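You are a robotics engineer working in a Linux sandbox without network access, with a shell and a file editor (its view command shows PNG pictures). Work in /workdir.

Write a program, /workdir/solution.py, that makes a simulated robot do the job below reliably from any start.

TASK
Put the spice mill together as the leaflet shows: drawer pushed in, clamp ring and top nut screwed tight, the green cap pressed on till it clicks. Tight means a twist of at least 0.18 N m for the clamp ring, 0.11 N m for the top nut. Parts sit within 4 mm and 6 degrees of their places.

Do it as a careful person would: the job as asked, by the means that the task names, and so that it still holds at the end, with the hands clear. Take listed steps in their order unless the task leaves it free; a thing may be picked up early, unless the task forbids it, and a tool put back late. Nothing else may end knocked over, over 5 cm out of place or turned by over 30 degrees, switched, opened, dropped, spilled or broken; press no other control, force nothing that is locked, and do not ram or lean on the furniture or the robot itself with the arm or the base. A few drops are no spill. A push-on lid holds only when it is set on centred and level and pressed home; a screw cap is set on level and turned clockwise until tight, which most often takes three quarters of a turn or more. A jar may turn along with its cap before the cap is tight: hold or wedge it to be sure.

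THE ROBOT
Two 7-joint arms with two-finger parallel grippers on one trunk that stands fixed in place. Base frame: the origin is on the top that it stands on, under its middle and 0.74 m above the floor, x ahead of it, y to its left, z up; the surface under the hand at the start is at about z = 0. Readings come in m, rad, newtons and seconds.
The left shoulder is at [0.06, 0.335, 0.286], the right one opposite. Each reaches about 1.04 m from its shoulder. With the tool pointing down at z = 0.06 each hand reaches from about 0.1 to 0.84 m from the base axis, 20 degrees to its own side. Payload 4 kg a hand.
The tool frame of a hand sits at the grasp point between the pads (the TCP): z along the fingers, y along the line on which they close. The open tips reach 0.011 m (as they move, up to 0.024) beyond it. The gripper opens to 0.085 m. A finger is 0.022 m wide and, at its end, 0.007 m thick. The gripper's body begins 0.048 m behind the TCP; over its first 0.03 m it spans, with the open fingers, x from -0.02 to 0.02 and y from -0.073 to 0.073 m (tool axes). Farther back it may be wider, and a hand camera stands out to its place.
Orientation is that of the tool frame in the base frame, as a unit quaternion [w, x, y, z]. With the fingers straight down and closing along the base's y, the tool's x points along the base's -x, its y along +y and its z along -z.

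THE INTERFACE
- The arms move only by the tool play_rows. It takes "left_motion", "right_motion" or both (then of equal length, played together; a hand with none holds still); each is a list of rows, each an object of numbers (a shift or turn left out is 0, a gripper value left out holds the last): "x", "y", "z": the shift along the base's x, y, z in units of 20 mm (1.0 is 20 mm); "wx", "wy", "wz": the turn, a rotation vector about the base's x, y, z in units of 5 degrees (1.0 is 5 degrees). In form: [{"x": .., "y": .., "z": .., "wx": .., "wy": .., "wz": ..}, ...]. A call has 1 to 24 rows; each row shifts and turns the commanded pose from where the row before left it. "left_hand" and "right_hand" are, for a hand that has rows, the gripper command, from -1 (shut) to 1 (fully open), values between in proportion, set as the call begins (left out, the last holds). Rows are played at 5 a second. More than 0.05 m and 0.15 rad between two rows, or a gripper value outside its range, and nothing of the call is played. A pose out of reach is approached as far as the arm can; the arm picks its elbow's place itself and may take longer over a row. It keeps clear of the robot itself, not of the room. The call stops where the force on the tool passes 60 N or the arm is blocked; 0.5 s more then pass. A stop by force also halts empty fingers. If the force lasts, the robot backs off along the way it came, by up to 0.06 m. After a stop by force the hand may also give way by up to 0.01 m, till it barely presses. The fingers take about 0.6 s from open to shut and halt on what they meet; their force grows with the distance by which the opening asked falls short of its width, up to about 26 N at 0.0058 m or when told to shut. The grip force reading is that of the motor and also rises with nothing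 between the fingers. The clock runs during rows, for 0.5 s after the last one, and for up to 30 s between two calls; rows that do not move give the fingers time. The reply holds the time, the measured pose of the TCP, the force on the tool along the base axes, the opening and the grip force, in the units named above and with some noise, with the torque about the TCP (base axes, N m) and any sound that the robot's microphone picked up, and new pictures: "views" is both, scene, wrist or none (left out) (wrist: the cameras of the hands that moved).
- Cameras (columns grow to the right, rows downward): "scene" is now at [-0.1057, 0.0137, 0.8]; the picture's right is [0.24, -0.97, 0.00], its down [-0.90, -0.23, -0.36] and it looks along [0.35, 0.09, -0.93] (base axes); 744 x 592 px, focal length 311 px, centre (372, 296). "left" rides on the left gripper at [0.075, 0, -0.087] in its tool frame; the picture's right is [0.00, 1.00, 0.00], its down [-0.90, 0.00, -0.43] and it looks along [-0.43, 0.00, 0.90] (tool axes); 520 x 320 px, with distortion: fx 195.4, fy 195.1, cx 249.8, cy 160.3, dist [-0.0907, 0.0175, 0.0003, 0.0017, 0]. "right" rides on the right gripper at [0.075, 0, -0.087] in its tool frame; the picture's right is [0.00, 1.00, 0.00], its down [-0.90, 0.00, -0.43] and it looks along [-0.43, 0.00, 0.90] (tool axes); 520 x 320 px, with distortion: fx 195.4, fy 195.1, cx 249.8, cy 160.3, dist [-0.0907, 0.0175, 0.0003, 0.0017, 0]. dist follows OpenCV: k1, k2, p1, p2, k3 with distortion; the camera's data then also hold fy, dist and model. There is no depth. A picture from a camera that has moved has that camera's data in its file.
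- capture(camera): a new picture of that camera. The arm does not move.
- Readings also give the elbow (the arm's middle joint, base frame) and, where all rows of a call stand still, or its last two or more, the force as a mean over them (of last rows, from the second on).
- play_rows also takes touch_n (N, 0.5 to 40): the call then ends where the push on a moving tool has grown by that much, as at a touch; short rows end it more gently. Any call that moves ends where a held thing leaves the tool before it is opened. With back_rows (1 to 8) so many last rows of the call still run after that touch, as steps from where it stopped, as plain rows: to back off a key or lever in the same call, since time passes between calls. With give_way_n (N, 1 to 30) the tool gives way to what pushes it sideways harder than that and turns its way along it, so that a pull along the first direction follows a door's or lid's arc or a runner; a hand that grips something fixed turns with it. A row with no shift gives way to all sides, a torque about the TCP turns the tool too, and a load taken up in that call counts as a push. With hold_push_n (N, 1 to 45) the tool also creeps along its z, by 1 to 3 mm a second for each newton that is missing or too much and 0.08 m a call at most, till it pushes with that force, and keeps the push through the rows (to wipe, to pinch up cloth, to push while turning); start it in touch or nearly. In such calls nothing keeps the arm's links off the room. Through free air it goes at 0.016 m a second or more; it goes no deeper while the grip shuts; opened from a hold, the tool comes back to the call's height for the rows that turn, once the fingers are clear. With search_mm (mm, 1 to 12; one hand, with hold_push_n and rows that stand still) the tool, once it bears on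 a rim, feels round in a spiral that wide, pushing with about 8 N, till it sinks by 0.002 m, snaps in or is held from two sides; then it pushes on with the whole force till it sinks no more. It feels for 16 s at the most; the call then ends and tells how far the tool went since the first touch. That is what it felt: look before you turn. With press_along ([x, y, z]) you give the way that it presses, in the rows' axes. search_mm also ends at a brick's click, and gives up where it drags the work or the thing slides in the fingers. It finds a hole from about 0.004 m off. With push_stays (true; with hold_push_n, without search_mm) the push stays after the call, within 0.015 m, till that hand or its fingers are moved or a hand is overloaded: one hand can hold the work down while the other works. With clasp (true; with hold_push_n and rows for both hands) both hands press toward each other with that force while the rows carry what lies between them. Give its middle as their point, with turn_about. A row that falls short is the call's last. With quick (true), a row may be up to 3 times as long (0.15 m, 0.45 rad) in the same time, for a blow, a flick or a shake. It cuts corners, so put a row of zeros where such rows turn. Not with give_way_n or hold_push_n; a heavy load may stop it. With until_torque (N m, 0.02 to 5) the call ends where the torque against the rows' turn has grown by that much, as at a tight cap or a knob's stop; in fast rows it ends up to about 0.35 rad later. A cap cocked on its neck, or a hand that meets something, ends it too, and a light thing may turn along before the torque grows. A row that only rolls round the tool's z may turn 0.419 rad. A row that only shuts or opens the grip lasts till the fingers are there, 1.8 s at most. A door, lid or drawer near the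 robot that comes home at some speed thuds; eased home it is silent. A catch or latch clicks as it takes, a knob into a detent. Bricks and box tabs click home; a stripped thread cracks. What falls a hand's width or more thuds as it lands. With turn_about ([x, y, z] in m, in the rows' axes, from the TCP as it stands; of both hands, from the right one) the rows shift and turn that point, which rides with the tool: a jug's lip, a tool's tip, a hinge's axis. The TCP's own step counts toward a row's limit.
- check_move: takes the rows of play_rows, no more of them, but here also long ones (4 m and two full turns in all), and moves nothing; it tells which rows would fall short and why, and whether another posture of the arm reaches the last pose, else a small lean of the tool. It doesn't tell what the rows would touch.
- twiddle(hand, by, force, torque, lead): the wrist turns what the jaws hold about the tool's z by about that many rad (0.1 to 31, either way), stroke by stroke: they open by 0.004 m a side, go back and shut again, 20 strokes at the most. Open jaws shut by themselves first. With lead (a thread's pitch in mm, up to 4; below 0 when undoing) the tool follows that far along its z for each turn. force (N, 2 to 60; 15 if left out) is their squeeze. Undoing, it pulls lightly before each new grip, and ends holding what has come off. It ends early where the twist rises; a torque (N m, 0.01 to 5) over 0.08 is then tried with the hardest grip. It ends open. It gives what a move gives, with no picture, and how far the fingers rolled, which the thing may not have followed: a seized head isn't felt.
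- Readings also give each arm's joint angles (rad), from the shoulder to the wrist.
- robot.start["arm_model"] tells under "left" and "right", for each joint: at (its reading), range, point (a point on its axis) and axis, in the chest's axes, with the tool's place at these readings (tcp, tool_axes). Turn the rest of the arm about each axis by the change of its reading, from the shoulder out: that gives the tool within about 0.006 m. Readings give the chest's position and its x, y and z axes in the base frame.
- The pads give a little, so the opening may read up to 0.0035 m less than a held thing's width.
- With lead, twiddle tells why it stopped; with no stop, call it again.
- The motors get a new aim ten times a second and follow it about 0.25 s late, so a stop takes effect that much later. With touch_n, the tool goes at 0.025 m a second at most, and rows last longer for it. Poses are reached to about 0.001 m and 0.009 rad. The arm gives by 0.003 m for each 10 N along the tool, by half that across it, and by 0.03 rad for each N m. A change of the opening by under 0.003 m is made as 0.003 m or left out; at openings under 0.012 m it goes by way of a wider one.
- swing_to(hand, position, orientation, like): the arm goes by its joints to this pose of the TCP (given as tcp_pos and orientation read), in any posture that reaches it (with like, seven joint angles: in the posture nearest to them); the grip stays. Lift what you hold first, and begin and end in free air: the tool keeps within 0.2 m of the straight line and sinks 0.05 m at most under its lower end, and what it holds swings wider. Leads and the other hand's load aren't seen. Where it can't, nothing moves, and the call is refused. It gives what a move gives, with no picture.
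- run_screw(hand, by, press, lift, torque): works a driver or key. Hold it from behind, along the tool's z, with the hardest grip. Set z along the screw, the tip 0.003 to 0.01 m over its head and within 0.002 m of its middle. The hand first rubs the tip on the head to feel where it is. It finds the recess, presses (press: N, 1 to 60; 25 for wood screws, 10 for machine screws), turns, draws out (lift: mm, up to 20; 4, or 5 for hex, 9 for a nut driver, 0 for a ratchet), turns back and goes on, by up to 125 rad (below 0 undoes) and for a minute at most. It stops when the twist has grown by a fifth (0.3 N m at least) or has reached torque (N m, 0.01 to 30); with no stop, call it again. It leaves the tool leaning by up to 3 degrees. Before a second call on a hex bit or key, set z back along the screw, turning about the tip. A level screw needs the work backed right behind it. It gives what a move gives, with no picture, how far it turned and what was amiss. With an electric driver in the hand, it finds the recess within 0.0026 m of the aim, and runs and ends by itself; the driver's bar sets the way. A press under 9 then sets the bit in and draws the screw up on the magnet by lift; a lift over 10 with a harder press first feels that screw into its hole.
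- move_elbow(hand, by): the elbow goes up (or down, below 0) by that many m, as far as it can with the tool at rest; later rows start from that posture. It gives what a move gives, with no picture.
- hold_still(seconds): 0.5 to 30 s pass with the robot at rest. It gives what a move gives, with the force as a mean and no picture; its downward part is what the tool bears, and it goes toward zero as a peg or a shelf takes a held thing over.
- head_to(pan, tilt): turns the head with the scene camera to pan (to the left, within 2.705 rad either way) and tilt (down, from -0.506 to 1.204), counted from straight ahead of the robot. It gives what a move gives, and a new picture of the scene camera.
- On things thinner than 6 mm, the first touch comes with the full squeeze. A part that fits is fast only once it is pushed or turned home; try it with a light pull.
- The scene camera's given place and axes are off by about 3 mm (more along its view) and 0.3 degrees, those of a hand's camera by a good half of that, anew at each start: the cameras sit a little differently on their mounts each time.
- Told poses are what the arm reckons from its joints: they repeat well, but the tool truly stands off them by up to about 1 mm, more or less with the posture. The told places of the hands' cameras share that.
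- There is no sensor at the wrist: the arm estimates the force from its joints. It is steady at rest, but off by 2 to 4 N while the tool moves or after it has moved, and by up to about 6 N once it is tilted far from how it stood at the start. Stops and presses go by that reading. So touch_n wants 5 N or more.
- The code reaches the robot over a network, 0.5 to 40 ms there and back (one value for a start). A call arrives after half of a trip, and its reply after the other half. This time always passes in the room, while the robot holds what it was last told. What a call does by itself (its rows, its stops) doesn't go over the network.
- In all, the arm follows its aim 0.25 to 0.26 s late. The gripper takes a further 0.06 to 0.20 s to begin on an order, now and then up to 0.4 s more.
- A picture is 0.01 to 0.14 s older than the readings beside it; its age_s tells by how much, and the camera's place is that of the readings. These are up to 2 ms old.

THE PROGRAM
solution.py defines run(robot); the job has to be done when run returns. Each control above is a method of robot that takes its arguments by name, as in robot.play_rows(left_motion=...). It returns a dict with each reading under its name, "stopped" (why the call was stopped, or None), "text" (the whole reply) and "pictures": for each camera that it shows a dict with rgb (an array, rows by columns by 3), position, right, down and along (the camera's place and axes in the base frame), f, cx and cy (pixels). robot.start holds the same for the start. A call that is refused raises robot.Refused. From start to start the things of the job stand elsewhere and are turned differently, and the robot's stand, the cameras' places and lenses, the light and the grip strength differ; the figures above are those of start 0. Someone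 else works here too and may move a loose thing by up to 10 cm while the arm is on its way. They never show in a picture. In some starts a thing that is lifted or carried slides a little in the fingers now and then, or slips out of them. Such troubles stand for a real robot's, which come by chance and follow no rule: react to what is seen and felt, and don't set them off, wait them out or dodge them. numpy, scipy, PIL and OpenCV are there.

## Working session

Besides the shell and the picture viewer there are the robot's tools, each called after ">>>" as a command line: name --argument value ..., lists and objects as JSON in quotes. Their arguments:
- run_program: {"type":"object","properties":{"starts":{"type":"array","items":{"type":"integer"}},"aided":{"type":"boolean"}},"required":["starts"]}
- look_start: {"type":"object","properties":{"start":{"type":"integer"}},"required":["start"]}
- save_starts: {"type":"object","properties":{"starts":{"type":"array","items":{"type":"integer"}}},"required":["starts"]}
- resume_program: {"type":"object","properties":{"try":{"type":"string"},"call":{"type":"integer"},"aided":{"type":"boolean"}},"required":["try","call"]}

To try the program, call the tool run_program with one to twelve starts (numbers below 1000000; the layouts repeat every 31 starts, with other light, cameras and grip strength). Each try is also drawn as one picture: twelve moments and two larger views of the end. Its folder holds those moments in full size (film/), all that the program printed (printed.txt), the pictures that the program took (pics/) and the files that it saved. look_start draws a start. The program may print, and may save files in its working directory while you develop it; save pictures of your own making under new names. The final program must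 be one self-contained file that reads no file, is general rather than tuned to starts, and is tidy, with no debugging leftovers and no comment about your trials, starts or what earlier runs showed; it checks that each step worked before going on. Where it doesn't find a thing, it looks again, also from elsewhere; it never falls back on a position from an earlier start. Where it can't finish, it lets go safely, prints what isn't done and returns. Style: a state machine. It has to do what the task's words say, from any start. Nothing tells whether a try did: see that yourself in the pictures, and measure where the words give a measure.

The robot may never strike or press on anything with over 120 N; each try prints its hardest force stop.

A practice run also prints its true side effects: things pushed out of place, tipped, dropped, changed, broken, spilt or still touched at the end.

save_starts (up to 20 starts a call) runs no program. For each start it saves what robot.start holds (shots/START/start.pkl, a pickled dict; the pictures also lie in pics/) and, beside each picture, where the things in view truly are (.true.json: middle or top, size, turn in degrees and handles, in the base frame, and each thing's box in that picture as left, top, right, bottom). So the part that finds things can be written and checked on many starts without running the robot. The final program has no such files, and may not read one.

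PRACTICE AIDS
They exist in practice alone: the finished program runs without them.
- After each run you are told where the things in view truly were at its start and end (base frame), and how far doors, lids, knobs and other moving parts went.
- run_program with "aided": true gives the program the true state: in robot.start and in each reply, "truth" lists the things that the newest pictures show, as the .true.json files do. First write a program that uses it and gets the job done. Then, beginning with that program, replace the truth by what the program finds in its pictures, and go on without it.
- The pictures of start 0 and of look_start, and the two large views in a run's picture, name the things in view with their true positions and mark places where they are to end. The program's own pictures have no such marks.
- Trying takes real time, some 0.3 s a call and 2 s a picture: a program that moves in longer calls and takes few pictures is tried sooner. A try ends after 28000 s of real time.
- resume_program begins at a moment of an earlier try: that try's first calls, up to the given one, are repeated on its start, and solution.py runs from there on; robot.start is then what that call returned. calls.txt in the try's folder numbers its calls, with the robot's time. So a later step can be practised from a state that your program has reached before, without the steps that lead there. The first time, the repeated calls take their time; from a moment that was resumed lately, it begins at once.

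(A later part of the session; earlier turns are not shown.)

View /workdir/pics/a.png

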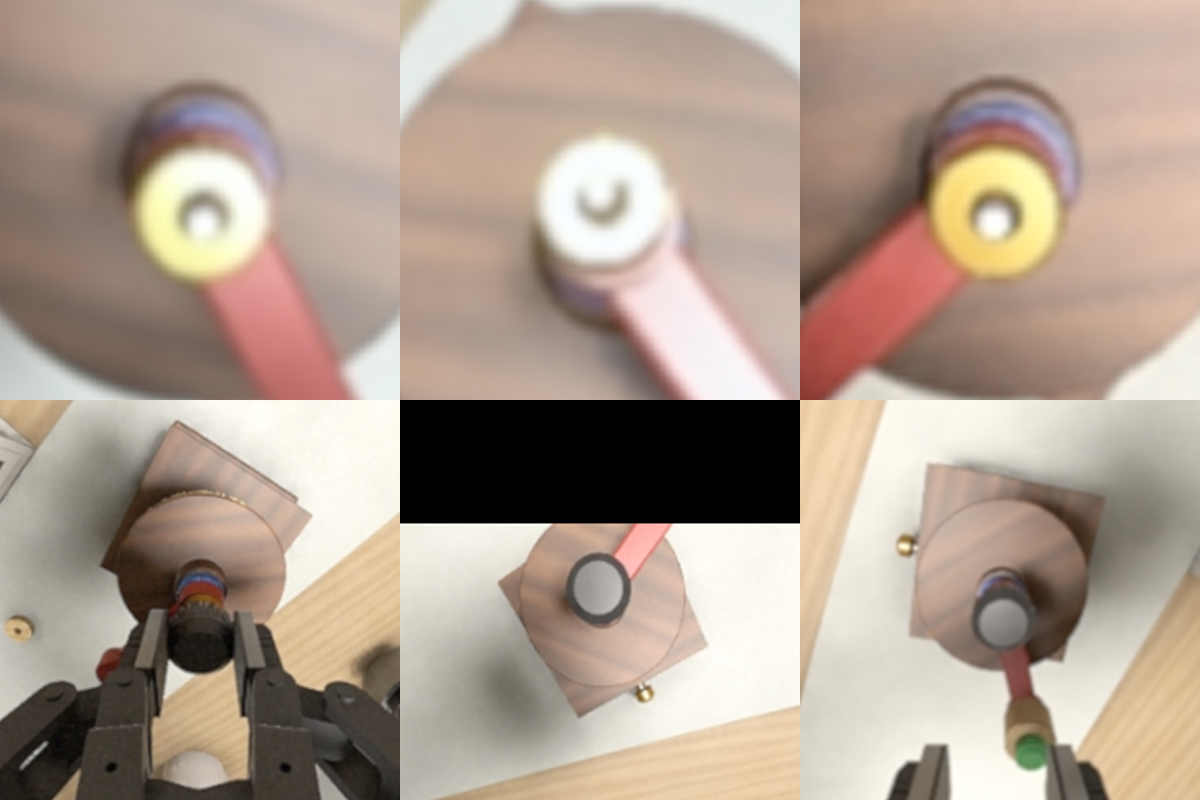

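```bash
cd /workdir && grep -l "left the tool" runs/*/joints.txt runs/*/printed.txt 2>/dev/null; for f in runs/*/joints.txt; do grep -H -B2 "left the tool" $f | cut -c1-170; done; ls runs | wc -l; grep -c close_on runs/*/log.txt
```

```text
runs/029_start8/joints.txt
runs/033_start70/joints.txt
runs/036_start126/joints.txt
runs/036_start133/joints.txt
runs/006_start13/printed.txt
runs/029_start8/printed.txt
runs/033_start70/printed.txt
runs/036_start126/printed.txt
runs/036_start133/printed.txt
runs/029_start8/joints.txt-89 270.7 421 play l 1 [223.2 476.   51.7] [-11  30  24 138  -4  26  45] [-1.4  1.9  3.1] 0.0048 
runs/029_start8/joints.txt-90 271.9 425 play l 3 [222.7 476.   86.3] [ -8  23  27 136  -1  34  42] [ 0.2  0.8 -0.9] 0.0048 
runs/029_start8/joints.txt:91 275.4 433 play l 15 [369.9 386.   73.8] [ 13  27  11 131  24  26  65] [-2.7  1.8  1.5] 0.0 stopped in row 15 (left hand): the held thing lef
runs/033_start70/joints.txt-43 119.3 186 play r 9 [190.8  51.7 102.1] [ 82  29  16 112 -12  41  14] [ 0.8  1.2 -0.3] 0.0591 
runs/033_start70/joints.txt-44 120.9 190 play r 1 [188.6  53.2 102.8] [ 82  29  15 112 -12  41  14] [-1.4  3.4 -0.8] 0.0447 
runs/033_start70/joints.txt:45 122.1 193 play r 3 [191.1  52.4 138.2] [ 83  25  16 109 -10  47  12] [ 0.5  1.7 -0.2] 0.0 stopped in row 3 (right hand): the held thing lef
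runs/036_start126/joints.txt-117 310.9 615 play r 1 [218.8 340.   43.7] [ 80  67  13  40 -12  73  18] [ 1.7 -0.1  0.8] 0.036 
runs/036_start126/joints.txt-118 312.2 618 play r 3 [218.5 339.8  78.7] [ 80  65  13  38 -12  77  18] [ 1.   1.5 -1.5] 0.036 
runs/036_start126/joints.txt:119 314.2 622 play r 11 [259.8 137.2 134.9] [ 78  37  18  89 -13  56  12] [0.2 0.6 0.5] 0.0 stopped in row 8 (right hand): the held thing lef
runs/036_start133/joints.txt-121 302.6 605 play r 1 [303.8 220.9  44.1] [ 60  55 -13  69  13  57  16] [1.  0.8 1.7] 0.0347 
runs/036_start133/joints.txt-122 303.4 608 play r 1 [303.8 220.9  44.2] [ 60  55 -13  69  13  57  16] [0.9 0.9 1.7] 0.0347 
runs/036_start133/joints.txt:123 304.7 611 play r 3 [303.3 220.2  80.2] [ 59  53 -14  68  12  61  17] [-0.2  0.8 -0.4] 0.0053 stopped in row 3 (right hand): the held thin
--
runs/036_start133/joints.txt-244 681.1 1535 play l 1 [442.2 -66.1  75.1] [ 34  48 -22  81  20  54  74] [ 1.5  2.3 -0.4] 0.0039 
runs/036_start133/joints.txt-245 681.8 1538 play l 1 [442.2 -66.1  75.1] [ 34  48 -22  81  20  54  74] [ 1.6  2.4 -0.4] 0.0039 
runs/036_start133/joints.txt:246 683.1 1541 play l 3 [442.4 -66.9 110.1] [ 33  46 -23  79  19  59  75] [ 1.5  1.7 -0.7] 0.0 stopped in row 3 (left hand): the held thing l
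--
runs/036_start133/joints.txt-366 946.6 2154 play r 1 [234.6 243.7  38. ] [ 73  55  -1  71   1  54 -44] [1.3 0.7 0.4] 0.0223 
runs/036_start133/joints.txt-367 947.8 2157 play r 3 [234.3 244.2  73.7] [ 73  52  -1  69   1  59 -43] [ 1.  -0.5  0.7] 0.0223 
runs/036_start133/joints.txt:368 949.1 2160 play r 10 [234.6 244.3 180.4] [ 73  45  -1  62   1  73 -43] [ 0.5 -0.3  0.2] 0.0 stopped in row 4 (right hand): the held thing
--
runs/036_start133/joints.txt-513 1432.3 3965 play l 1 [ 263.9 -264.4   37.9] [71 58  0 62  0 59 94] [-0.3  1.8 -0.3] 0.0156 
runs/036_start133/joints.txt-514 1433.5 3969 play l 3 [ 263.5 -264.2   73.5] [70 56 -1 61  0 63 94] [-1.   1.3 -1.4] 0.0156 
runs/036_start133/joints.txt:515 1439.0 3987 play l 24 [329.7 -70.6 248.4] [ 85  31  47  84 -23  75 -47] [ 0.4  0.5 -1. ] 0.0 heard: thud | stopped in row 24 (left hand):
60
runs/029_start2/log.txt:4
runs/029_start8/log.txt:10
runs/030_start41/log.txt:4
runs/030_start5/log.txt:18
runs/032_start11/log.txt:1
runs/032_start3/log.txt:1
runs/033_start62/log.txt:24
runs/033_start70/log.txt:16
runs/034_start64/log.txt:0
runs/034_start67/log.txt:0
runs/034_start74/log.txt:1
runs/034_start75/log.txt:2
runs/035_start105/log.txt:22
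runs/035_start106/log.txt:22
runs/036_start126/log.txt:14
runs/036_start133/log.txt:21
```

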